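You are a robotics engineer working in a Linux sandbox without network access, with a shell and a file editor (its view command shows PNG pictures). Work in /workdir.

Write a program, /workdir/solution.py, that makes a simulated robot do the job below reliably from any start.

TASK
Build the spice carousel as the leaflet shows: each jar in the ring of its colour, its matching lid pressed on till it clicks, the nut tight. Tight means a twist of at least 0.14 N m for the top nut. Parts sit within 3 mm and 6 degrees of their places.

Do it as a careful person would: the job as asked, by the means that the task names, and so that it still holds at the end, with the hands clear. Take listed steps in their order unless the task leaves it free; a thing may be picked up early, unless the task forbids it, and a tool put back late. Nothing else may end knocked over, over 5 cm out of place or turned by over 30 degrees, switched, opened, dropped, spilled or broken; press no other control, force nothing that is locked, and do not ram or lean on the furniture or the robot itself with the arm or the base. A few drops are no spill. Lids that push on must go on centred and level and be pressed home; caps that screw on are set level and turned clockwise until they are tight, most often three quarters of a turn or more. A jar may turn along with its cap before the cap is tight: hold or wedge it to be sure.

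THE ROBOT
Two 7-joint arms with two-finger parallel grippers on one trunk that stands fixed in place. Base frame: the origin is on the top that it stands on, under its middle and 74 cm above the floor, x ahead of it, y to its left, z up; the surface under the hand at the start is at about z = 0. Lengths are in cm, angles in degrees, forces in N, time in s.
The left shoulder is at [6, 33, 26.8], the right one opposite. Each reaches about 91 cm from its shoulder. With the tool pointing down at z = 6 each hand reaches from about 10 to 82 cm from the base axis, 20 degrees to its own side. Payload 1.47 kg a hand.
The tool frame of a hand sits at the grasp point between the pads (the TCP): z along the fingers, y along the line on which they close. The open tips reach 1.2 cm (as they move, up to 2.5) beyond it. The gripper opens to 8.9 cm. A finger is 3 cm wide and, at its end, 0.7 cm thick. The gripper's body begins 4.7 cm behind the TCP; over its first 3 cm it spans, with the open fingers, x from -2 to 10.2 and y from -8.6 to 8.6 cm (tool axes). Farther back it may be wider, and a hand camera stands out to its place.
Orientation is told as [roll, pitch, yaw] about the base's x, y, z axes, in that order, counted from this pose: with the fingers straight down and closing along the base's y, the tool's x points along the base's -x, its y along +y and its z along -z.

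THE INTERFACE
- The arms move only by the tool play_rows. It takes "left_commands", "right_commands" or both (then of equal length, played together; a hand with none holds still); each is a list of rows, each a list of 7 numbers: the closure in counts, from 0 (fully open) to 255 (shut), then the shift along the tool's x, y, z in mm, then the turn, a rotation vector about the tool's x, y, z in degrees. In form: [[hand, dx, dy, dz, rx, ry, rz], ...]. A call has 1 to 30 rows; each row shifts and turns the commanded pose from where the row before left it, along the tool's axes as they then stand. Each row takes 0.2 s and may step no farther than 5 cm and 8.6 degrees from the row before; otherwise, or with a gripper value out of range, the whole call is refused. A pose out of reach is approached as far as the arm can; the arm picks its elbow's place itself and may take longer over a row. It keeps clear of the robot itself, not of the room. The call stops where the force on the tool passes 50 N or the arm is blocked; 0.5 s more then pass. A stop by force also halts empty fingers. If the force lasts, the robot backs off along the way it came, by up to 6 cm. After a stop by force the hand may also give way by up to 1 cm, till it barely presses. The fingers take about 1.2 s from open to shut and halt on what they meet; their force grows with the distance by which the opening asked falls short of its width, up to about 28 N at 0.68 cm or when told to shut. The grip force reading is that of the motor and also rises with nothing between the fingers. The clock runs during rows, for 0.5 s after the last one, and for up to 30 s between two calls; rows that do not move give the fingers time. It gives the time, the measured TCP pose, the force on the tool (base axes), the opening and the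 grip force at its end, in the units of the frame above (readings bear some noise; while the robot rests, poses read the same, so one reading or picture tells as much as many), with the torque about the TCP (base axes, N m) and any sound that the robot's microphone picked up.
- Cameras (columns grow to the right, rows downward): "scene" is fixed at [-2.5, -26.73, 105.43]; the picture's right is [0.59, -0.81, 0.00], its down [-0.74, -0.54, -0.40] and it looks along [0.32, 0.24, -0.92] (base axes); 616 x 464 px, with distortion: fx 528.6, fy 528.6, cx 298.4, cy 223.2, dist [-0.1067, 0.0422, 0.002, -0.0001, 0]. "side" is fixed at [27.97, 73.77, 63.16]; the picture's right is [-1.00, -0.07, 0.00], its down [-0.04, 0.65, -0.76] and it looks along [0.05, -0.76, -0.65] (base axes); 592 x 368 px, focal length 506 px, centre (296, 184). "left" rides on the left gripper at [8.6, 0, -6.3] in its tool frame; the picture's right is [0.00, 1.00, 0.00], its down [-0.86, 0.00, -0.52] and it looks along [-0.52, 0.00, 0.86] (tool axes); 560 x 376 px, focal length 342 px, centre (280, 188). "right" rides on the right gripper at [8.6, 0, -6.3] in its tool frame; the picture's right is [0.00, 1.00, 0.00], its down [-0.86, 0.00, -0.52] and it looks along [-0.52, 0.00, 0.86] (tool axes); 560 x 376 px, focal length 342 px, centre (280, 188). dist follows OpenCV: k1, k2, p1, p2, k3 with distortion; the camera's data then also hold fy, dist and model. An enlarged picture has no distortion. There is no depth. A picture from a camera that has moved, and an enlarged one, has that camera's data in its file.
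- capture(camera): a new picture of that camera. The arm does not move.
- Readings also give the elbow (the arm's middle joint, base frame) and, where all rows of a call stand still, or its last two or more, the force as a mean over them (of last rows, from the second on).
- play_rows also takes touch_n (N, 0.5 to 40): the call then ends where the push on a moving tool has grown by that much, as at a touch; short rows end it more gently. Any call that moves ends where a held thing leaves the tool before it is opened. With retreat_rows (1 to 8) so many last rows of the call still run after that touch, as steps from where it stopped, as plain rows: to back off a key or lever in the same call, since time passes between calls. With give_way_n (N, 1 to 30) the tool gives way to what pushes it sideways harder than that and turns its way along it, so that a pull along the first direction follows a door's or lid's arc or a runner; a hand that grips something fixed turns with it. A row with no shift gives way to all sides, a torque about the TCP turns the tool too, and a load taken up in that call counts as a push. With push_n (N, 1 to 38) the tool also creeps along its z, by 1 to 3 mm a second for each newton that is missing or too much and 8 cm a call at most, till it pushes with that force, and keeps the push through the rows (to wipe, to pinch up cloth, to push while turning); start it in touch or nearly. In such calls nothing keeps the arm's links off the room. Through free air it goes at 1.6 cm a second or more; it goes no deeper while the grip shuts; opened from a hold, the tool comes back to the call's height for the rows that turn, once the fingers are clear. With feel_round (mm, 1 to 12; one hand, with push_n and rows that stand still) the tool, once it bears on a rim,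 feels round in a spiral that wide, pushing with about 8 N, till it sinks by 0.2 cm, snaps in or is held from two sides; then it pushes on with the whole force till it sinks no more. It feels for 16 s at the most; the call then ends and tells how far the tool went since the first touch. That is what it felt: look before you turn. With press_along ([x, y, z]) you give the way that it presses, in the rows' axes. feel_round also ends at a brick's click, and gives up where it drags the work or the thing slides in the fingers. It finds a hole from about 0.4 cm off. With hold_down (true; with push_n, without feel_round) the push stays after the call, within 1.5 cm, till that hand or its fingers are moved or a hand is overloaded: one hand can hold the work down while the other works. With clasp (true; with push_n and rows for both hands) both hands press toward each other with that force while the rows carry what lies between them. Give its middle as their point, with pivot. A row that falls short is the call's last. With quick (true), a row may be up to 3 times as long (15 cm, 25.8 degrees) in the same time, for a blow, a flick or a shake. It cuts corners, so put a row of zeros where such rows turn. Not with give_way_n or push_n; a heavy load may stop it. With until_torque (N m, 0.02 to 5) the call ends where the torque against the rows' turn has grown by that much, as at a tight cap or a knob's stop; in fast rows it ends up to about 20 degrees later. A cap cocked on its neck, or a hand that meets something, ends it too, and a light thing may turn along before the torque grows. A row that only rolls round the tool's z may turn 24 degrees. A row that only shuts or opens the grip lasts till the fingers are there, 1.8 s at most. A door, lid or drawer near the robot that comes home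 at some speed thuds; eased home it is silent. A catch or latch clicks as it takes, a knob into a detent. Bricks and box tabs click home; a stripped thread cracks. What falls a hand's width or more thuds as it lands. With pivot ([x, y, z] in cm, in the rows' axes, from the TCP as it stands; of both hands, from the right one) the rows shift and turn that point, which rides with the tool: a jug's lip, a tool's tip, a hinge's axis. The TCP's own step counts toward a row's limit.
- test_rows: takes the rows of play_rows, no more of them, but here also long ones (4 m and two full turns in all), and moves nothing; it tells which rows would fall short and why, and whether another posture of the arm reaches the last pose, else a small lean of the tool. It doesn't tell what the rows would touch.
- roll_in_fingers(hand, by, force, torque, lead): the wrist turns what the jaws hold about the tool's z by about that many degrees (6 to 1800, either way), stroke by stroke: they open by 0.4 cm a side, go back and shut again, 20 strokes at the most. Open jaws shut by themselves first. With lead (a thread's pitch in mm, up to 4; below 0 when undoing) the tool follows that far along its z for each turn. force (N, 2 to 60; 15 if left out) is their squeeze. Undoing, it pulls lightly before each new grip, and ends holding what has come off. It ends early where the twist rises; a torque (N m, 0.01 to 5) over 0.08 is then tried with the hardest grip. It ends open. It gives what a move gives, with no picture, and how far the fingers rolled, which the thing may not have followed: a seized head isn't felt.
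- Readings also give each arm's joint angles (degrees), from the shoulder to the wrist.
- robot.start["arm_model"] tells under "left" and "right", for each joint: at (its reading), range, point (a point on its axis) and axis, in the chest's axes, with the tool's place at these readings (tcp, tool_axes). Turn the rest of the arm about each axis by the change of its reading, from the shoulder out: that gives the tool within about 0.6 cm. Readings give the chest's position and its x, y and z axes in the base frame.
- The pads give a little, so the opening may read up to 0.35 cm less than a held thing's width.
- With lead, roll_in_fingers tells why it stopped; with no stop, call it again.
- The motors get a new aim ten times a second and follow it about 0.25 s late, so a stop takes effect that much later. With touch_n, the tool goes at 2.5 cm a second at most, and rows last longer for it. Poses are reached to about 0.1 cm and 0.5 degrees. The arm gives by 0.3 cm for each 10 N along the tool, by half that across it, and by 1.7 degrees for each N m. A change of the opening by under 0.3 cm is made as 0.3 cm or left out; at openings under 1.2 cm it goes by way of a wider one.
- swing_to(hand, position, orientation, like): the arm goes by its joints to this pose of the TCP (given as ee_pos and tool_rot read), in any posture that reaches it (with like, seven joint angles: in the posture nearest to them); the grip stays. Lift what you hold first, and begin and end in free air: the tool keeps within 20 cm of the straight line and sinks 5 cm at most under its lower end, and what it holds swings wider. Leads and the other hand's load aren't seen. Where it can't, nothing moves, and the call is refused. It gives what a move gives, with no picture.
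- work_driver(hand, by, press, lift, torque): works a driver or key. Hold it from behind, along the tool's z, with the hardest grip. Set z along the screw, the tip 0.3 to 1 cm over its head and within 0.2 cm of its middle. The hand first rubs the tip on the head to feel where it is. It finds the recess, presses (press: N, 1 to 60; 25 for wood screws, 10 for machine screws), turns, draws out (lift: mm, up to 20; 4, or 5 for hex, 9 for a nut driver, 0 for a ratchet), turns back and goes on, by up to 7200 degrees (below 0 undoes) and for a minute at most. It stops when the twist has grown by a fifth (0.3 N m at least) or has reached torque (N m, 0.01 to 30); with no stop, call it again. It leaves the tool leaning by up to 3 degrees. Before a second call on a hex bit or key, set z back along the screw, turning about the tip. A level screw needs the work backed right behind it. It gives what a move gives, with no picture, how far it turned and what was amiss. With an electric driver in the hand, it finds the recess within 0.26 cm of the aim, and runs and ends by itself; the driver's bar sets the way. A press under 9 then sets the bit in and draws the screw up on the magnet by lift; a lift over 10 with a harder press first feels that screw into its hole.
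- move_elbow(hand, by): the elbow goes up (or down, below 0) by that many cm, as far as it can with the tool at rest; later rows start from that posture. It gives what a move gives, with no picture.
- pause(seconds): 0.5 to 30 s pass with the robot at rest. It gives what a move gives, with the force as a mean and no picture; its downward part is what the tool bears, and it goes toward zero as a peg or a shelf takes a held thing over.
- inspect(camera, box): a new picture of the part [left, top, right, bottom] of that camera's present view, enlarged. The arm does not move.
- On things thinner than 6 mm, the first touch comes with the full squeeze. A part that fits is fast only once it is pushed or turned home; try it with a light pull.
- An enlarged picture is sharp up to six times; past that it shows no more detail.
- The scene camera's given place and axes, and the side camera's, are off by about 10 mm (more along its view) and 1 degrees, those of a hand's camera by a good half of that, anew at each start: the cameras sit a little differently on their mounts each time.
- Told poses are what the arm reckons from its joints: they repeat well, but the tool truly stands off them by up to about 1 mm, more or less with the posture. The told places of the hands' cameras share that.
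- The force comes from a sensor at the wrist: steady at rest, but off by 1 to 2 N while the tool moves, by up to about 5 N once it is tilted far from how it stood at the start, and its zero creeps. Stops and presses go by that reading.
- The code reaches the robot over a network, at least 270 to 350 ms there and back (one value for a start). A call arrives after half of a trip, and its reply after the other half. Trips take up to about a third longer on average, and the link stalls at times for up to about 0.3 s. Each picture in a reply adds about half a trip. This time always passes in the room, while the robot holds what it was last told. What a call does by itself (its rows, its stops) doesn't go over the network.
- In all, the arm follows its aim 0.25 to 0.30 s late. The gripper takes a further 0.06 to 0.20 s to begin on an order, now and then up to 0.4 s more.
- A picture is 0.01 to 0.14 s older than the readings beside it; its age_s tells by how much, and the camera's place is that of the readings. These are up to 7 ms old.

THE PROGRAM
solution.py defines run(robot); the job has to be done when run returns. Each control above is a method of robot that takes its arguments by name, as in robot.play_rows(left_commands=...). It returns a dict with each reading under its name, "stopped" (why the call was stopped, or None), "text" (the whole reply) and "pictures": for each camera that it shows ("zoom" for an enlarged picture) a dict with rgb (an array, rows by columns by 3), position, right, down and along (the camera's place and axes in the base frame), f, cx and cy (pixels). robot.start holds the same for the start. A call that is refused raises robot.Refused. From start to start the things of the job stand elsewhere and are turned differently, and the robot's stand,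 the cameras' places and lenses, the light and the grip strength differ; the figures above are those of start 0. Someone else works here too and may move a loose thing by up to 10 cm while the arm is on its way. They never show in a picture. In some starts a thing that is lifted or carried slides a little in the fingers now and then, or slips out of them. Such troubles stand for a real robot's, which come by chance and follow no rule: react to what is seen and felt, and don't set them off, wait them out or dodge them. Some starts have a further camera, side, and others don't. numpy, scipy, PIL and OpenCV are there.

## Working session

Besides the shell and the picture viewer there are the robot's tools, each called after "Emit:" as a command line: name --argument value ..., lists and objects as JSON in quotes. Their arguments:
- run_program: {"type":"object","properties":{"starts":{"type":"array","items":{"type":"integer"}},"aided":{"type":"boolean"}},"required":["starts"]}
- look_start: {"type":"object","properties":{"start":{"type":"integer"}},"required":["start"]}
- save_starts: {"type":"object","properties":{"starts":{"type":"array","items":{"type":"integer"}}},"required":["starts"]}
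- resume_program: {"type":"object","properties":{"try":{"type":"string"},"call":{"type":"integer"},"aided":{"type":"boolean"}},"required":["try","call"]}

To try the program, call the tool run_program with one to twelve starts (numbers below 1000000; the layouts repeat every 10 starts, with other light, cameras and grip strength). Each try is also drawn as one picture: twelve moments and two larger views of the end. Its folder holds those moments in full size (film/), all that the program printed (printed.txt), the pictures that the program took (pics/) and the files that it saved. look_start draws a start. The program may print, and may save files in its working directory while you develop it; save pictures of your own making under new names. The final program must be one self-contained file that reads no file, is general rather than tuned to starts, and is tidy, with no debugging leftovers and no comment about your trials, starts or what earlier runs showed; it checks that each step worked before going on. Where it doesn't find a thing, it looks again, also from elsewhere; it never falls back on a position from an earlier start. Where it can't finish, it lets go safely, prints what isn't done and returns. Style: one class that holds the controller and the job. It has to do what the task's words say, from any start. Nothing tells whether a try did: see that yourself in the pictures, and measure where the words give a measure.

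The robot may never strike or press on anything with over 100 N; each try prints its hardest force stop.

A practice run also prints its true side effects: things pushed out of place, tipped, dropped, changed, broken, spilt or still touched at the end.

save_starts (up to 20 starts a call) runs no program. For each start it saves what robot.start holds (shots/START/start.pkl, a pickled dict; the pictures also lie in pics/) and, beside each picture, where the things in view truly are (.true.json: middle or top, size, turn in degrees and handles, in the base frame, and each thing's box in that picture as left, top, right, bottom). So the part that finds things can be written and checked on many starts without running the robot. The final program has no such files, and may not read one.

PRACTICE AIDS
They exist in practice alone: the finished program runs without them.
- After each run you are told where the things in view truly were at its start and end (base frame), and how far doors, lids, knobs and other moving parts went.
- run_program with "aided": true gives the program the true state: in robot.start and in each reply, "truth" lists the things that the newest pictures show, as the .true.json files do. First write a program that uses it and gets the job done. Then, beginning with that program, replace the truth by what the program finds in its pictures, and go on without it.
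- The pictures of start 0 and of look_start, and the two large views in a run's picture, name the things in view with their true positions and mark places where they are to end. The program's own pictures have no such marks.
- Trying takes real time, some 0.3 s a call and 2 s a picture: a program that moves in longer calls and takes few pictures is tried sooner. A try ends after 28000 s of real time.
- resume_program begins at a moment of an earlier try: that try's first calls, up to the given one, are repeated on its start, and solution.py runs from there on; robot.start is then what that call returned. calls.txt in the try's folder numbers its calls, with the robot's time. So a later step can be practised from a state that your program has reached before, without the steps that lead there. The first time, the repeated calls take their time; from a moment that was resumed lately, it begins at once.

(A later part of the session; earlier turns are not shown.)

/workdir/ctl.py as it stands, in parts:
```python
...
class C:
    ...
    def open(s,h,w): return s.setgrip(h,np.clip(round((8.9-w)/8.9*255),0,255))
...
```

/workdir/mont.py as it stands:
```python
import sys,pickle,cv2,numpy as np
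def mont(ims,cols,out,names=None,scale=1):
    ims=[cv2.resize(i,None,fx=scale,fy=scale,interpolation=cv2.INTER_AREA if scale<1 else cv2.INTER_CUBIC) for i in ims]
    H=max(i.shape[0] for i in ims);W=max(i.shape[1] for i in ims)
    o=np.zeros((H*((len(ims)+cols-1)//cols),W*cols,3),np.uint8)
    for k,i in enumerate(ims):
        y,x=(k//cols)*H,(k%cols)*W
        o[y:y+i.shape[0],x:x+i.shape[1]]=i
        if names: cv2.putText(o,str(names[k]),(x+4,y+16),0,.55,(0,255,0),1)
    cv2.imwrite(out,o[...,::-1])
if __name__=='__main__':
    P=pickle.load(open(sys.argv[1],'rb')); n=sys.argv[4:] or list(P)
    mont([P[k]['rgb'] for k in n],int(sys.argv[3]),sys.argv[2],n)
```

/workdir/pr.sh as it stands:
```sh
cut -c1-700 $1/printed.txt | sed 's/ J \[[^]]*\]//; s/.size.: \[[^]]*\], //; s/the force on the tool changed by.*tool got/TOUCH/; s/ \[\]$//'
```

```bash
cd /workdir; sh pr.sh runs/011_start0;  python3 mont.py runs/011_start0/pics.pkl view/a.png 3
```

```text
press 12 423.2 left [35.64, -18.93, 13.09] [-0.3, 0.2, 59.6] err [0.15, -0.18, -0.12] F [-0.8, -0.2, 10.9] T [0.14, 0.06, 0.0] op 4.48 27.3
    [('red jar lid', [35.5, -19.0, 11.3], 1), ('cayenne jar', [35.5, -18.9, 7.4], 2), ('top nut', [39.8, -11.7, 17.1], 0)]
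press 16 425.6 left [35.71, -19.01, 13.05] [-0.4, 0.4, 59.6] err [0.22, -0.26, -0.16] F [-1.3, 0.9, 15.9] T [0.14, 0.12, 0.01] op 4.48 27.6
    [('red jar lid', [35.6, -19.1, 11.3], 1), ('cayenne jar', [35.6, -19.0, 7.4], 2), ('top nut', [39.8, -11.7, 17.1], 0)]
press 20 427.9 left [35.72, -19.09, 13.02] [-0.7, 0.5, 59.6] err [0.23, -0.34, -0.19] F [0.0, 0.9, 19.4] T [0.05, 0.09, 0.0] op 4.48 28.1
    [('red jar lid', [35.6, -19.2, 11.2], 1), ('cayenne jar', [35.7, -19.0, 7.4], 2), ('top nut', [39.8, -11.7, 17.1], 0)]
press 24 430.3 left [35.82, -19.11, 12.9] [-0.6, 0.8, 59.8] err [0.33, -0.36, -0.31] F [-0.6, 2.6, 24.0] T [0.17, 0.24, 0.06] op 4.48 27.6 ['heard: snap']
    [('red jar lid', [35.7, -19.2, 11.2], 2), ('cayenne jar', [35.8, -19.1, 7.4], 2), ('top nut', [39.8, -11.7, 17.1], 0)]
press 28 432.7 left [35.88, -19.18, 12.94] [-0.8, 1.0, 59.8] err [0.39, -0.43, -0.27] F [-0.5, 2.5, 27.5] T [0.16, 0.25, 0.06] op 4.48 28.0
    [('red jar lid', [35.8, -19.3, 11.2], 2), ('cayenne jar', [35.8, -19.2, 7.4], 2), ('top nut', [39.8, -11.7, 17.1], 0)]
press 32 435.1 left [35.97, -19.29, 12.84] [-1.2, 1.1, 59.8] err [0.48, -0.54, -0.37] F [-0.4, 2.3, 30.9] T [0.15, 0.16, 0.05] op 4.48 27.6
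    [('red jar lid', [35.9, -19.4, 11.2], 2), ('cayenne jar', [35.9, -19.2, 7.4], 2), ('top nut', [39.8, -11.8, 17.1], 0)]
press 36 437.5 left [36.02, -19.37, 12.34] [-1.3, 1.2, 59.8] err [0.53, -0.62, -0.87] F [0.0, 2.1, 32.7] T [0.12, 0.19, 0.02] op 4.45 27.3
    [('red jar lid', [35.9, -19.5, 11.2], 2), ('cayenne jar', [36.0, -19.3, 7.4], 2), ('top nut', [39.8, -11.8, 17.1], 0)]
back 439.6 left [36.01, -19.4, 11.72] [-1.3, 1.2, 59.9] err [0.52, -0.65, -1.49] F [0.3, 1.2, 30.1] T [0.1, 0.2, 0.04] op 4.45 26.9
back 440.7 left [36.0, -19.39, 11.72] [-1.4, 1.2, 59.9] err [0.51, -0.64, -1.49] F [0.5, 0.5, 29.3] T [0.1, 0.19, 0.02] op 4.45 27.1
back 441.8 left [35.98, -19.38, 11.72] [-1.4, 1.1, 59.9] err [0.49, -0.63, -1.49] F [1.1, -0.1, 26.7] T [0.06, 0.15, -0.01] op 4.45 27.0
    [('red jar lid', [35.9, -19.4, 11.2], 2), ('cayenne jar', [36.0, -19.3, 7.4], 2), ('top nut', [39.8, -11.7, 17.1], 0)]
grip 444.2 left [35.97, -19.37, 11.68] [-1.3, 1.1, 59.8] err [0.48, -0.62, -1.53] F [0.3, -0.3, -0.2] T [0.05, 0.05, 0.0] op 5.32 0.0
up 445.8 left [35.51, -18.61, 17.44] [0.1, 0.2, 59.9] err [0.02, 0.14, 4.23] F [0.5, 0.1, -0.2] T [-0.02, 0.08, 0.0] op 5.32 0.1
    [('red jar lid', [36.1, -19.2, 11.4], 0), ('cayenne jar', [36.1, -19.2, 7.6], 0), ('top nut', [39.8, -11.7, 17.1], 0)]
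```

```bash
cd /workdir; ls; cat ctl.py; cat geo.py
```

```text
ctl.py
geo.py
k0.npy
m1.py
m2.py
mont.py
pics
pr.sh
runs
shots
solution.py
start0
view
import numpy as np, cv2, pickle, time
from scipy.spatial.transform import Rotation as Rot
R0=np.diag([-1.,1.,-1.])
def rot(rpy): return Rot.from_euler('xyz',rpy,degrees=True).as_matrix()@R0
PICS={}
class C:
    def __init__(s,robot):
        s.r=robot; s.last=robot.start; s.grip={'left':0,'right':0}; s.yaw={'left':0,'right':0}
        for h in s.grip:
            s.grip[h]=int(np.clip((8.88-s.last[h+'_opening'])/8.88*255+(30 if s.last[h+'_gripper_force']>10 else 0),0,255))
            y=s.last[h+'_tool_rot'][2]
            s.yaw[h]=(y+90)%360-90 if h=='left' else (y+270)%360-270
        s.cmd={h:s.meas(h) for h in s.grip}
    def pose(s,h): return s.cmd[h]
    def meas(s,h):
        r=list(s.last[h+'_tool_rot']); r[2]=s.yaw[h]+(r[2]-s.yaw[h]+180)%360-180
        return np.array(s.last[h+'_ee_pos'],float),np.array(r,float)
    def rows(s,h,pts,step=4.,ang=7.):
        p0,r0=s.pose(h); out=[]
        for p,r in pts:
            p=np.array(p,float); r=np.array(r,float)
            n=max(1,int(np.ceil(max(np.linalg.norm(p-p0)/step,np.linalg.norm(r-r0)/ang))))
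            for i in range(n):
                Ra=rot(r0+(r-r0)*i/n); Rb=rot(r0+(r-r0)*(i+1)/n)
                out.append([s.grip[h]]+[float(x) for x in Ra.T@(p-p0)/n*10]+[float(x) for x in Rot.from_matrix(Ra.T@Rb).as_rotvec(degrees=True)])
            p0,r0=p,r
        return out
    def go(s,h,p,rpy=None,step=4.,ang=7.,wait=0,**kw):
        if rpy is None: rpy=s.pose(h)[1]
        rows=s.rows(h,[(p,rpy)],step,ang)+[[s.grip[h],0,0,0,0,0,0]]*wait; y0=s.pose(h)[1][2]
        for i in range(0,len(rows),30):
            s.last=s.r.play_rows(**{h+'_commands':rows[i:i+30]},**kw)
            s.yaw[h]=y0+(rpy[2]-y0)*min(1,(i+30)/len(rows))
            s.cmd[h]=(np.array(p,float),np.array(rpy,float))
            s.say(h,'go')
            if s.last['stopped'] or kw: 
                s.cmd[h]=s.meas(h)
            if s.last['stopped']: break
        if np.linalg.norm(s.meas(h)[0]-s.cmd[h][0])>.5: raise Exception('not there')
        return s.last
    def say(s,h,tag):
        r=s.last
        extra=[l for l in r['text'].split('\n') if not l.startswith(('left_','right_','chest','time_s')) and 'joints allow' not in l]
        print(tag,r['time_s'],h,r[h+'_ee_pos'],r[h+'_tool_rot'],'err',(s.meas(h)[0]-s.cmd[h][0]).round(2).tolist(),'F',r[h+'_ft_force'],'T',r[h+'_ft_torque'],'op',r[h+'_opening'],r[h+'_gripper_force'],'J',[round(j) for j in r[h+'_joint angles']],extra)
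    def test(s,h,pts):
        return s.r.test_rows(**{h+'_commands':s.rows(h,pts,30,40)})
    def setgrip(s,h,g):
        s.grip[h]=int(g)
        s.last=s.r.play_rows(**{h+'_commands':[[int(g),0,0,0,0,0,0]]}); s.say(h,'grip'); return s.last
    def open(s,h,w): return s.setgrip(h,np.clip(round((8.9-w)/8.9*255),0,255))
    def shot(c,name,cam,box=None):
        r=c.r.capture(camera=cam) if box is None else c.r.inspect(camera=cam,box=box)
        p=r['pictures'][cam if box is None else 'zoom']
        PICS[name]=dict(p,cam=cam,truth=r.get('truth'),state={k:v for k,v in c.last.items() if k not in('pictures','text')})
        return r
    def zoom(c,name,cam,X,half):
        if cam in ('left','right'):
            R=rot(c.last[cam+'_tool_rot']); P=np.array(c.last[cam+'_ee_pos']); H,W=376,560
            p=dict(position=P+R@[8.6,0,-6.3],right=R@[0,1,0],down=R@[-.857,0,-.516],along=R@[-.516,0,.857],f=341.7,cx=280,cy=188)
        else:
            if cam not in c.r.start.get('pictures',{}): p=c.r.capture(camera=cam)['pictures'][cam]
            else: p=c.r.start['pictures'][cam]
            H,W=p['rgb'].shape[:2]
        u,v,z=proj(p,X); hh=min(half*p['f']/z,H/2); hw=hh*W/H
        u=np.clip(u,hw,W-hw); v=np.clip(v,hh,H-hh)
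        return c.shot(name,cam,[int(u-hw),int(v-hh),int(u+hw),int(v+hh)])
    def truth(c,*names):
        r=c.r.capture(camera='scene'); T=r['truth']; T=T['things'] if isinstance(T,dict) else T
        T={t['name']:t for t in T}
        for n in names: print('   TRUE',n,{k:v for k,v in T.get(n,{}).items() if k not in('name','box')})
        return T
def proj(p,X):
    d=np.array(X)-p['position']; z=d@p['along']
    return p['cx']+p['f']*(d@p['right'])/z,p['cy']+p['f']*(d@p['down'])/z,z
def dump(): pickle.dump(PICS,open('pics.pkl','wb'))

def tipz(w): return -9.09+np.sqrt(5.5**2-(w/2-0.9)**2)+6.1
def cad(yaw): return -np.array([np.cos(np.radians(yaw)),np.sin(np.radians(yaw)),0])
import numpy as np, cv2, pickle
from scipy.spatial.transform import Rotation as Rot
from scipy.optimize import least_squares
class View:
    def __init__(s,p):
        s.rgb=p['rgb']; s.lab=cv2.cvtColor(cv2.GaussianBlur(p['rgb'].astype(np.float32)/255,(0,0),0.7),cv2.COLOR_RGB2Lab)
        A=np.array([p['right'],p['down'],p['along']]).T; u,_,vt=np.linalg.svd(A); s.A0=u@vt; s.c0=np.array(p['position'],float)
        s.f,s.cx,s.cy=p['f'],p['cx'],p['cy']; s.set(np.zeros(6))
    def set(s,k):
        s.c=s.c0+s.A0@k[:3]; s.A=s.A0@Rot.from_rotvec(k[3:6]).as_matrix(); return s
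    def proj(s,X):
        q=(X-s.c)@s.A; return np.stack([s.cx-.5+s.f*q[...,0]/q[...,2],s.cy-.5+s.f*q[...,1]/q[...,2]],-1)
    def hit(s,uv,z):
        d=s.A@[(uv[0]+.5-s.cx)/s.f,(uv[1]+.5-s.cy)/s.f,1]; return s.c+d*(z-s.c[2])/d[2]
    def edges(s,uv,n,W):
        t=np.arange(-W-1,W+1.01,.5); tan=n[:,::-1]*[1,-1]; prof=0
        for o in(-1,0,1):
            P=(uv[:,None]+o*tan[:,None]+t[None,:,None]*n[:,None]).astype(np.float32)
            prof=prof+cv2.remap(s.lab,P[...,0],P[...,1],cv2.INTER_LINEAR,borderMode=cv2.BORDER_REPLICATE)/3
        g=np.linalg.norm(prof[:,2:]-prof[:,:-2],axis=2); t=t[1:-1]
        pk=(g[:,1:-1]>=g[:,2:])&(g[:,1:-1]>=g[:,:-2])
        i=np.argmax(pk*g[:,1:-1]*np.exp(-(t[1:-1]/W)**2),1)+1; r=np.arange(len(uv))
        a,b,c=g[r,i-1],g[r,i],g[r,i+1]
        off=t[i]+.25*(a-c)/np.minimum(a-2*b+c,-1e-6)
        H,Wd=s.rgb.shape[:2]
        ok=pk[r,i-1]&(b>1.2)&(uv[:,0]>3)&(uv[:,1]>3)&(uv[:,0]<Wd-4)&(uv[:,1]<H-4)
        return uv+off[:,None]*n,ok
```

```bash
cd /workdir; cat m1.py; cat m2.py; cat mont.py; cat pr.sh; ls runs shots; cat solution.py | tail -80
```

```text
from geo import *
from mont import mont
P=pickle.load(open('runs/004_start0/pics.pkl','rb'))
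V=[View(P['tt%d'%k]) for k in range(6)]
a=np.linspace(0,2*np.pi,48,endpoint=False); U=np.c_[np.cos(a),np.sin(a),0*a]
def model(g,v,sel=None):
    x,y,yaw,Rp,ro,ri,zt,zb,rob,rib=g
    X=[];N=[];S=[]
    for k in range(8):
        c=np.array([x+Rp*np.cos(yaw+k*np.pi/4),y+Rp*np.sin(yaw+k*np.pi/4),0])
        for r,z,side in((ro,zt,-1),(rob,zb,1),(ri,zt,1),(rib,zb,-1)):
            p=c+r*U+[0,0,z]; d=v.c-p; d/=np.linalg.norm(d,axis=1)[:,None]
            X.append(p);N.append(U);S.append(side*(d*U).sum(1)>0.08)
    return np.vstack(X),np.vstack(N),np.concatenate(S)
g=np.array([41.4,-38,0,8.3,2.75,2.33,2.4,1.4,2.8,2.33]); k=np.zeros(6)
for it,W in enumerate([14,12,10,8,6,4,3,3,2,2,2]):
    obs=[]
    for v in V:
        v.set(k); X,N,S=model(g,v); idx=np.nonzero(S)[0]; uv=v.proj(X[idx]); t=v.proj(X[idx]+.01*np.cross(N[idx],[0,0,1]))-uv
        n=t[:,::-1]*[1,-1]; n/=np.linalg.norm(n,axis=1)[:,None]
        e,ok=v.edges(uv,n,W); obs.append((idx[ok],e[ok],n[ok]))
    def res(p):
        gg=g.copy(); gg[:len(p)-6]=p[6:]
        return np.concatenate([((v.set(p[:6]).proj(model(gg,v)[0][i])-e)*n).sum(1) for v,(i,e,n) in zip(V,obs)])
    m=4 if it<4 else 10
    s=least_squares(res,np.r_[k,g[:m]],loss='cauchy',f_scale=W/4,x_scale='jac'); k=s.x[:6]; g[:m]=s.x[6:]
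    print(W,k[:3].round(3),np.degrees(k[3:]).round(3),g.round(3),np.median(abs(s.fun)).round(3))
np.save('k0.npy',k)
ims=[]
for v,(i,e,n) in zip(V,obs):
    v.set(k); im=v.rgb.copy(); uv=v.proj(model(g,v)[0][i]); print(np.median(abs(((uv-e)*n).sum(1))))
    for p in uv.round().astype(int): cv2.circle(im,tuple(p),0,(0,255,255))
    ims.append(im)
mont(ims[1:3]+ims[4:6],2,'view/a.png')
from geo import *
from mont import mont
np.set_printoptions(suppress=True,linewidth=150)
P=pickle.load(open('runs/004_start0/pics.pkl','rb')); P3=pickle.load(open('runs/003_start0/pics.pkl','rb'))
P.update({'o'+k:v for k,v in P3.items()})
k=np.load('k0.npy')
a=np.linspace(0,2*np.pi,72,endpoint=False); U=np.c_[np.cos(a),np.sin(a),0*a]
OUT=[]
def fit(names,xy,circs,Ws=(10,7,5,4,3,3)):
    V=[View(P[n]).set(k) for n in names]
    g=np.r_[xy,np.ravel([c[:2] for c in circs])]; g0=g.copy()
    def model(g,v):
        X=[];S=[]
        for j,c in enumerate(circs):
            p=np.r_[g[:2],g[3+2*j]]+g[2+2*j]*U; d=v.c-p; d/=np.linalg.norm(d,axis=1)[:,None]
            X.append(p); S.append(c[2]*(d*U).sum(1)>=(0.05 if c[2] else 0))
        return np.vstack(X),np.tile(U,(len(circs),1)),np.concatenate(S)
    for W in Ws:
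        obs=[]
        for v in V:
            X,N,S=model(g,v); idx=np.nonzero(S)[0]; uv=v.proj(X[idx]); t=v.proj(X[idx]+.01*np.cross(N[idx],[0,0,1]))-uv
            n=t[:,::-1]*[1,-1]; n/=np.linalg.norm(n,axis=1)[:,None]
            e,ok=v.edges(uv,n,W); obs.append((idx[ok],e[ok],n[ok]))
        s=least_squares(lambda p:np.concatenate([((v.proj(model(p,v)[0][i])-e)*n).sum(1) for v,(i,e,n) in zip(V,obs)]+[3*(p-g0)]),g,loss='cauchy',f_scale=W/4); g=s.x
    print(names[0],g[:2].round(3),g[2:].reshape(-1,2).round(3).tolist(),np.median(abs(s.fun)).round(2))
    for v,(i,e,n) in list(zip(V,obs))[-2:]:
        im=v.rgb.copy()
        for p in v.proj(model(g,v)[0][i]).round().astype(int): cv2.circle(im,tuple(p),1,(0,255,255),-1)
        OUT.append(im)
fit(['hub%d'%i for i in (4,5,0,2,3,1)],[41.36,-38],[(1.55,4.4,0),(.62,4.4,0),(1.6,1.2,1)])
fit(['wa0','wa1','wa2'],[24.8,-33.3],[(2.62,1.4,0),(.66,1.4,-1),(2.7,.45,1)])
fit(['nut0','nut1','nut2'],[25.4,-45.5],[(1.72,3.6,-1),(1.25,.4,1),(1.72,2.2,1)])
fit(['tip0','tip1','tip2'],[39.9,-11.7],[(.3,16.7,0),(.42,15.3,1)],(20,12,8,5,4))
fit(['foot0','foot1','foot2'],[39.9,-11.7],[(6.95,1.0,0),(7,0,1)])
fit(['jar0','jar1','jar2'],[34.8,7.9],[(1.9,8.45,0),(1.95,7.1,1),(2.15,6.1,1),(2.1,.5,1)],(6,5,4,3,3))
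fit(['sl0','sl1','sl2'],[16.9,-37],[(1.25,8.45,-1),(.6,8.45,0),(1.3,0,1)],(6,5,4,3,3))
mont([OUT[i] for i in (1,3,5,6,7,8,9,10,11)],3,'view/a.png')
import sys,pickle,cv2,numpy as np
def mont(ims,cols,out,names=None,scale=1):
    ims=[cv2.resize(i,None,fx=scale,fy=scale,interpolation=cv2.INTER_AREA if scale<1 else cv2.INTER_CUBIC) for i in ims]
    H=max(i.shape[0] for i in ims);W=max(i.shape[1] for i in ims)
    o=np.zeros((H*((len(ims)+cols-1)//cols),W*cols,3),np.uint8)
    for k,i in enumerate(ims):
        y,x=(k//cols)*H,(k%cols)*W
        o[y:y+i.shape[0],x:x+i.shape[1]]=i
        if names: cv2.putText(o,str(names[k]),(x+4,y+16),0,.55,(0,255,0),1)
    cv2.imwrite(out,o[...,::-1])
if __name__=='__main__':
    P=pickle.load(open(sys.argv[1],'rb')); n=sys.argv[4:] or list(P)
    mont([P[k]['rgb'] for k in n],int(sys.argv[3]),sys.argv[2],n)
cut -c1-700 $1/printed.txt | sed 's/ J \[[^]]*\]//; s/.size.: \[[^]]*\], //; s/the force on the tool changed by.*tool got/TOUCH/; s/ \[\]$//'
runs:
002_start0
003_start0
004_start0
005_start0
006_start0
007_start0
008_start0
009_start0
010_start0
011_start0

shots:
0
1
10
11
12
13
14
15
16
17
18
19
2
3
4
5
6
7
8
9
            s.yaw[h]=(y+90)%360-90 if h=='left' else (y+270)%360-270
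        s.cmd={h:s.meas(h) for h in s.grip}
    def pose(s,h): return s.cmd[h]
    def meas(s,h):
        r=list(s.last[h+'_tool_rot']); r[2]=s.yaw[h]+(r[2]-s.yaw[h]+180)%360-180
        return np.array(s.last[h+'_ee_pos'],float),np.array(r,float)
    def rows(s,h,pts,step=4.,ang=7.):
        p0,r0=s.pose(h); out=[]
        for p,r in pts:
            p=np.array(p,float); r=np.array(r,float)
            n=max(1,int(np.ceil(max(np.linalg.norm(p-p0)/step,np.linalg.norm(r-r0)/ang))))
            for i in range(n):
                Ra=rot(r0+(r-r0)*i/n); Rb=rot(r0+(r-r0)*(i+1)/n)
                out.append([s.grip[h]]+[float(x) for x in Ra.T@(p-p0)/n*10]+[float(x) for x in Rot.from_matrix(Ra.T@Rb).as_rotvec(degrees=True)])
            p0,r0=p,r
        return out
    def go(s,h,p,rpy=None,step=4.,ang=7.,wait=0,**kw):
        if rpy is None: rpy=s.pose(h)[1]
        rows=s.rows(h,[(p,rpy)],step,ang)+[[s.grip[h],0,0,0,0,0,0]]*wait; y0=s.pose(h)[1][2]
        for i in range(0,len(rows),30):
            s.last=s.r.play_rows(**{h+'_commands':rows[i:i+30]},**kw)
            s.yaw[h]=y0+(rpy[2]-y0)*min(1,(i+30)/len(rows))
            s.cmd[h]=(np.array(p,float),np.array(rpy,float))
            s.say(h,'go')
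            if s.last['stopped'] or kw: 
                s.cmd[h]=s.meas(h)
            if s.last['stopped']: break
        if np.linalg.norm(s.meas(h)[0]-s.cmd[h][0])>.5: raise Exception('not there')
        return s.last
    def say(s,h,tag):
        r=s.last
        extra=[l for l in r['text'].split('\n') if not l.startswith(('left_','right_','chest','time_s')) and 'joints allow' not in l]
        print(tag,r['time_s'],h,r[h+'_ee_pos'],r[h+'_tool_rot'],'err',(s.meas(h)[0]-s.cmd[h][0]).round(2).tolist(),'F',r[h+'_ft_force'],'T',r[h+'_ft_torque'],'op',r[h+'_opening'],r[h+'_gripper_force'],'J',[round(j) for j in r[h+'_joint angles']],extra)
    def test(s,h,pts):
        return s.r.test_rows(**{h+'_commands':s.rows(h,pts,30,40)})
    def setgrip(s,h,g):
        s.grip[h]=int(g)
        s.last=s.r.play_rows(**{h+'_commands':[[int(g),0,0,0,0,0,0]]}); s.say(h,'grip'); return s.last
    def open(s,h,w): return s.setgrip(h,np.clip(round((8.9-w)/8.9*255),0,255))
    def shot(c,name,cam,box=None):
        r=c.r.capture(camera=cam) if box is None else c.r.inspect(camera=cam,box=box)
        p=r['pictures'][cam if box is None else 'zoom']
        PICS[name]=dict(p,cam=cam,truth=r.get('truth'),state={k:v for k,v in c.last.items() if k not in('pictures','text')})
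        return r
    def zoom(c,name,cam,X,half):
        if cam in ('left','right'):
            R=rot(c.last[cam+'_tool_rot']); P=np.array(c.last[cam+'_ee_pos']); H,W=376,560
            p=dict(position=P+R@[8.6,0,-6.3],right=R@[0,1,0],down=R@[-.857,0,-.516],along=R@[-.516,0,.857],f=341.7,cx=280,cy=188)
        else:
            if cam not in c.r.start.get('pictures',{}): p=c.r.capture(camera=cam)['pictures'][cam]
            else: p=c.r.start['pictures'][cam]
            H,W=p['rgb'].shape[:2]
        u,v,z=proj(p,X); hh=min(half*p['f']/z,H/2); hw=hh*W/H
        u=np.clip(u,hw,W-hw); v=np.clip(v,hh,H-hh)
        return c.shot(name,cam,[int(u-hw),int(v-hh),int(u+hw),int(v+hh)])
    def truth(c,*names):
        r=c.r.capture(camera='scene'); T=r['truth']; T=T['things'] if isinstance(T,dict) else T
        T={t['name']:t for t in T}
        for n in names: print('   TRUE',n,{k:v for k,v in T.get(n,{}).items() if k not in('name','box')})
        return T
def proj(p,X):
    d=np.array(X)-p['position']; z=d@p['along']
    return p['cx']+p['f']*(d@p['right'])/z,p['cy']+p['f']*(d@p['down'])/z,z
def dump(): pickle.dump(PICS,open('pics.pkl','wb'))

def tipz(w): return -9.09+np.sqrt(5.5**2-(w/2-0.9)**2)+6.1
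def cad(yaw): return -np.array([np.cos(np.radians(yaw)),np.sin(np.radians(yaw)),0])
def run(robot):
    c=C(robot); h='left'; c.grip[h]=255
    def tr():
        T=c.truth(); print('   ',[(n,T[n]['centre'],T[n]['tilt']) for n in('red jar lid','cayenne jar','top nut') if n in T])
    for f in (12,16,20,24,28,32,36):
        c.last=robot.play_rows(left_commands=[[255,0,0,0,0,0,0]]*5,push_n=f,hold_down=True); c.say(h,'press %d'%f); tr()
        if 'click' in c.last['text']: print(c.last.keys()); break
    c.shot('p',h)
    for k in range(3):
        c.last=robot.play_rows(left_commands=[[255,0,0,-1,0,0,0]]); c.say(h,'back')
    tr()
    c.open(h,5.3); c.last=robot.play_rows(left_commands=[[c.grip[h],0,0,-20,0,0,0]]*4); c.say(h,'up'); c.shot('after',h); c.zoom('z',h,[35.5,-18.8,11],4); tr()
    dump()
```

```bash
cd /workdir; python3 -c "
import pickle
for r in ['003','004','005','006','007','008','009','011']:
    try:
        P=pickle.load(open('runs/%s_start0/pics.pkl'%r,'rb')); print(r,list(P))
    except Exception as e: print(r,e)
"; ls shots/1 shots/1/pics; cat shots/1/pics/000_scene.true.json | head -c 2500; python3 -c "
import pickle
s=pickle.load(open('shots/1/start.pkl','rb')); print(s.keys()); print(s['arm_model'])"
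```

```text
003 ['g0', 'g_side', 'g_front43', 'g_front89', 'rod0', 'rod_tip', 'rod1', 'rod_tip2', 'foot', 'tray', 'washer', 'nut', 'hub', 'ring', 'tt', 'hub2', 'tray2', 'washer2', 'nut2', 'sleeve2', 'jars', 'jar', 'jar2', 'lid', 'survey']
004 ['tt0', 'hub0', 'ringw0', 'tt1', 'hub1', 'ringw1', 'tt2', 'hub2', 'ringw2', 'tt3', 'hub3', 'ringw3', 'tt4', 'hub4', 'ringw4', 'tt5', 'hub5', 'ringw5', 'wa0', 'nut0', 'sl0', 'wa1', 'nut1', 'sl1', 'wa2', 'nut2', 'sl2', 'foot0', 'tip0', 'jar0', 'full0', 'foot1', 'tip1', 'jar1', 'full1', 'foot2', 'tip2', 'jar2', 'full2']
005 ['pre', 's0', 's1', 's2', 'held0', 'held1', 's3', 'over', 's4', 'in', 'down', 's5']
006 ['pre', 'held0', 'held1', 's3', 'over', 's4', 'down', 's5']
007 ['pre', 'held', 'over', 'after', 'nut', 'nutover', 'nuton', 'r0', 'r1', 'r2', 'r3']
008 ['tt0', 'tt1', 'tt2', 'tt3', 'j22', 'jz', 'j13', 'j0', 'jheld', 'jo0', 'jo1', 'jin', 'l16', 'lz', 'l0', 'lheld', 'lo0', 'lo1', 'lon']
009 ['tt0', 'tt1', 'tt2', 'tt3', 'j22', 'jz', 'j13', 'j0', 'jheld', 'jo0', 'jo1', 'jin', 'l16', 'lz', 'l0', 'lheld', 'lo0', 'lo1', 'lon']
011 ['p', 'after', 'z']
shots/1:
pics
start.pkl

shots/1/pics:
000_left.json
000_left.png
000_left.true.json
000_right.json
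000_right.png
000_right.true.json
000_scene.json
000_scene.png
000_scene.true.json
000_side.json
000_side.png
000_side.true.json
{"time_s": 0.0, "things": [{"name": "carousel foot", "centre": [34.9, -15.0, 8.4], "size": [14.0, 14.0, 16.7], "yaw": 111.0, "tilt": 0, "foot_top_z": [0.0, 16.7], "box": [330, 167, 378, 213]}, {"name": "spice turntable", "centre": [36.4, -43.0, 2.4], "size": [22.4, 22.4, 4.0], "yaw": -90.0, "tilt": 0, "foot_top_z": [0.4, 4.4], "box": [401, 198, 479, 277]}, {"name": "bamboo sleeve", "centre": [19.2, -41.7, 4.6], "size": [2.6, 2.6, 8.4], "yaw": -106.0, "tilt": 0, "foot_top_z": [0.4, 8.9], "box": [401, 276, 419, 290]}, {"name": "cayenne jar", "centre": [36.4, 2.1, 4.4], "size": [4.3, 4.3, 8.0], "yaw": -90.0, "tilt": 0, "foot_top_z": [0.4, 8.5], "box": [299, 139, 314, 163]}, {"name": "mace jar", "centre": [28.8, 9.7, 4.4], "size": [4.3, 4.3, 8.0], "yaw": -90.0, "tilt": 0, "foot_top_z": [0.4, 8.5], "box": [263, 147, 280, 171]}, {"name": "turmeric jar", "centre": [44.0, 2.1, 4.4], "size": [4.3, 4.3, 8.0], "yaw": -90.0, "tilt": 0, "foot_top_z": [0.4, 8.5], "box": [313, 119, 329, 144]}, {"name": "thyme jar", "centre": [20.7, 12.7, 4.4], "size": [4.3, 4.3, 8.0], "yaw": 156.0, "tilt": 0, "foot_top_z": [0.4, 8.5], "box": [238, 163, 256, 187]}, {"name": "poppy jar", "centre": [28.8, 2.1, 4.4], "size": [4.3, 4.3, 8.0], "yaw": -90.0, "tilt": 0, "foot_top_z": [0.4, 8.5], "box": [285, 160, 300, 183]}, {"name": "sumac jar", "centre": [44.0, 9.7, 4.4], "size": [4.3, 4.3, 8.0], "yaw": -90.0, "tilt": 0, "foot_top_z": [0.4, 8.5], "box": [292, 107, 307, 132]}, {"name": "nigella jar", "centre": [9.9, 11.2, 4.0], "size": [4.3, 4.3, 8.0], "yaw": 5.0, "tilt": 0, "foot_top_z": [0.0, 8.1], "box": [219, 196, 239, 219]}, {"name": "sesame jar", "centre": [36.4, 9.7, 4.4], "size":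 [4.3, 4.3, 8.0], "yaw": -90.0, "tilt": 0, "foot_top_z": [0.4, 8.5], "box": [278, 126, 293, 151]}, {"name": "top nut", "centre": [20.4, -50.5, 2.2], "size": [3.6, 3.6, 3.5], "yaw": -90.0, "tilt": 0, "foot_top_z": [0.4, 3.9], "box": [432, 291, 446, 305]}, {"name": "red jar lid", "centre": [28.8, 17.3, 1.2], "size": [4.5, 4.5, 1.6], "yaw": -90.0, "tilt": 0, "foot_top_z": [0.4, 2.0], "box": [243, 142, 259, 158]}, {"name": "orange jar lid", "centre": [44.0, 24.9, 1.2], "size": [4.5, 4.5, 1.6], "yaw": -90.0, "tilt": 0, "foot_top_z": [0.4, 2.0], "box": [252, 94, 267, 109]}, {"name": "yellow jar lid", "centre": [36.4, 17.3, 1.2], "size": [4.5, 4.5, 1.6], "yaw": -90.0, "tilt": 0, "foot_top_z": [0.4, 2.0], "box": [258, 124, 274, 139]}, {"name": "green jar lid", "centre": [21.2, 24.9, 1.2], "size": [4.5, 4.5, 1.6], "yaw":dict_keys(['stopped', 'text', 'time_s', 'left_ee_pos', 'left_tool_rot', 'left_ft_force', 'left_ft_torque', 'left_opening', 'left_gripper_force', 'left_joint angles', 'left_elbow', 'right_ee_pos', 'right_tool_rot', 'right_ft_force', 'right_ft_torque', 'right_opening', 'right_gripper_force', 'right_joint angles', 'right_elbow', 'chest position', 'chest axes', 'pictures', 'arm_model'])
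{'left': {'at': [80.78, -14.09, -55.21, 121.24, -12.58, 67.43, -148.73], 'range': [[-175.0, 175.0], [-116.0, 118.0], [-175.0, 175.0], [-3.0, 181.0], [-175.0, 175.0], [-95.0, 178.0], [-175.0, 175.0]], 'point': [[6.0, 33.0, 0.0], [6.0, 33.0, 0.0], [4.86, 40.04, 28.42], [9.58, 37.86, 29.15], [39.96, 21.38, 22.97], [39.96, 21.38, 22.97], [46.46, 17.44, 13.27]], 'axis': [[0.0, 0.0, -1.0], [0.9871, 0.1602, 0.0], [0.039, -0.2403, -0.9699], [0.4355, 0.8777, -0.1999], [-0.7891, 0.4791, 0.3843], [0.5194, 0.8545, 0.0011], [-0.0001, -0.0013, 1.0]], 'slides': [False, False, False, False, False, False, False], 'tcp': [46.46, 17.46, -1.71], 'tool_axes': [[-1.0, 0.0003, -0.0001], [0.0003, 1.0, 0.0013], [0.0001, 0.0013, -1.0]]}, 'right': {'at': [74.5, -43.18, -40.33, 121.16, -26.44, 93.89, -139.2], 'range': [[-175.0, 175.0], [-116.0, 118.0], [-175.0, 175.0], [-3.0, 181.0], [-175.0, 175.0], [-95.0, 178.0], [-175.0, 175.0]], 'point': [[6.0, -33.0, 0.0], [6.0, -33.0, 0.0], [0.64, -52.32, 21.37], [4.7, -50.42, 24.11], [32.45, -31.02, 33.4], [32.45, -31.02, 33.4], [38.23, -26.06, 23.71]], 'axis': [[0.0, 0.0, 1.0], [-0.9636, 0.2673, 0.0], [-0.1829, -0.6594, 0.7292], [-0.6084, 0.6585, 0.4429], [0.7555, 0.6516, 0.069], [-0.653, 0.7573, -0.0015], [0.0018, -0.0004, -1.0]], 'slides': [False, False, False, False, False, False, False], 'tcp': [38.26, -26.06, 8.73], 'tool_axes': [[-1.0, 0.0005, -0.0018], [0.0005, 1.0, -0.0004], [0.0018, -0.0004, -1.0]]}}
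```

View /workdir/start0/pics/000_scene.png

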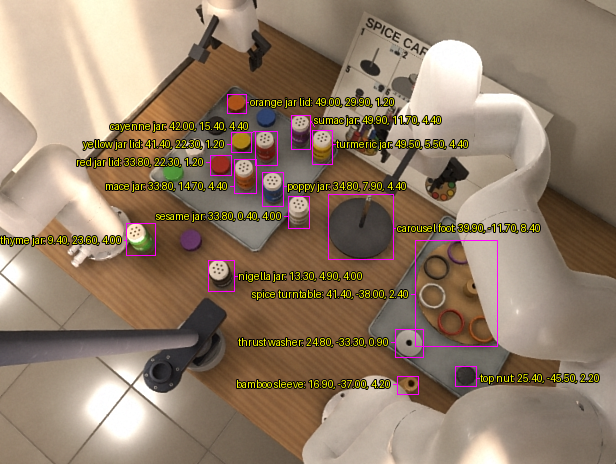

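```bash
cd /workdir; python3 mont.py runs/003_start0/pics.pkl view/a.png 3 survey tray tray2 jars foot tt; python3 mont.py runs/009_start0/pics.pkl view/b.png 3 tt0 tt1 j22 j13 jheld jo0 jo1 jin l16 lheld lo0 lo1
```

```text
(no output)
```

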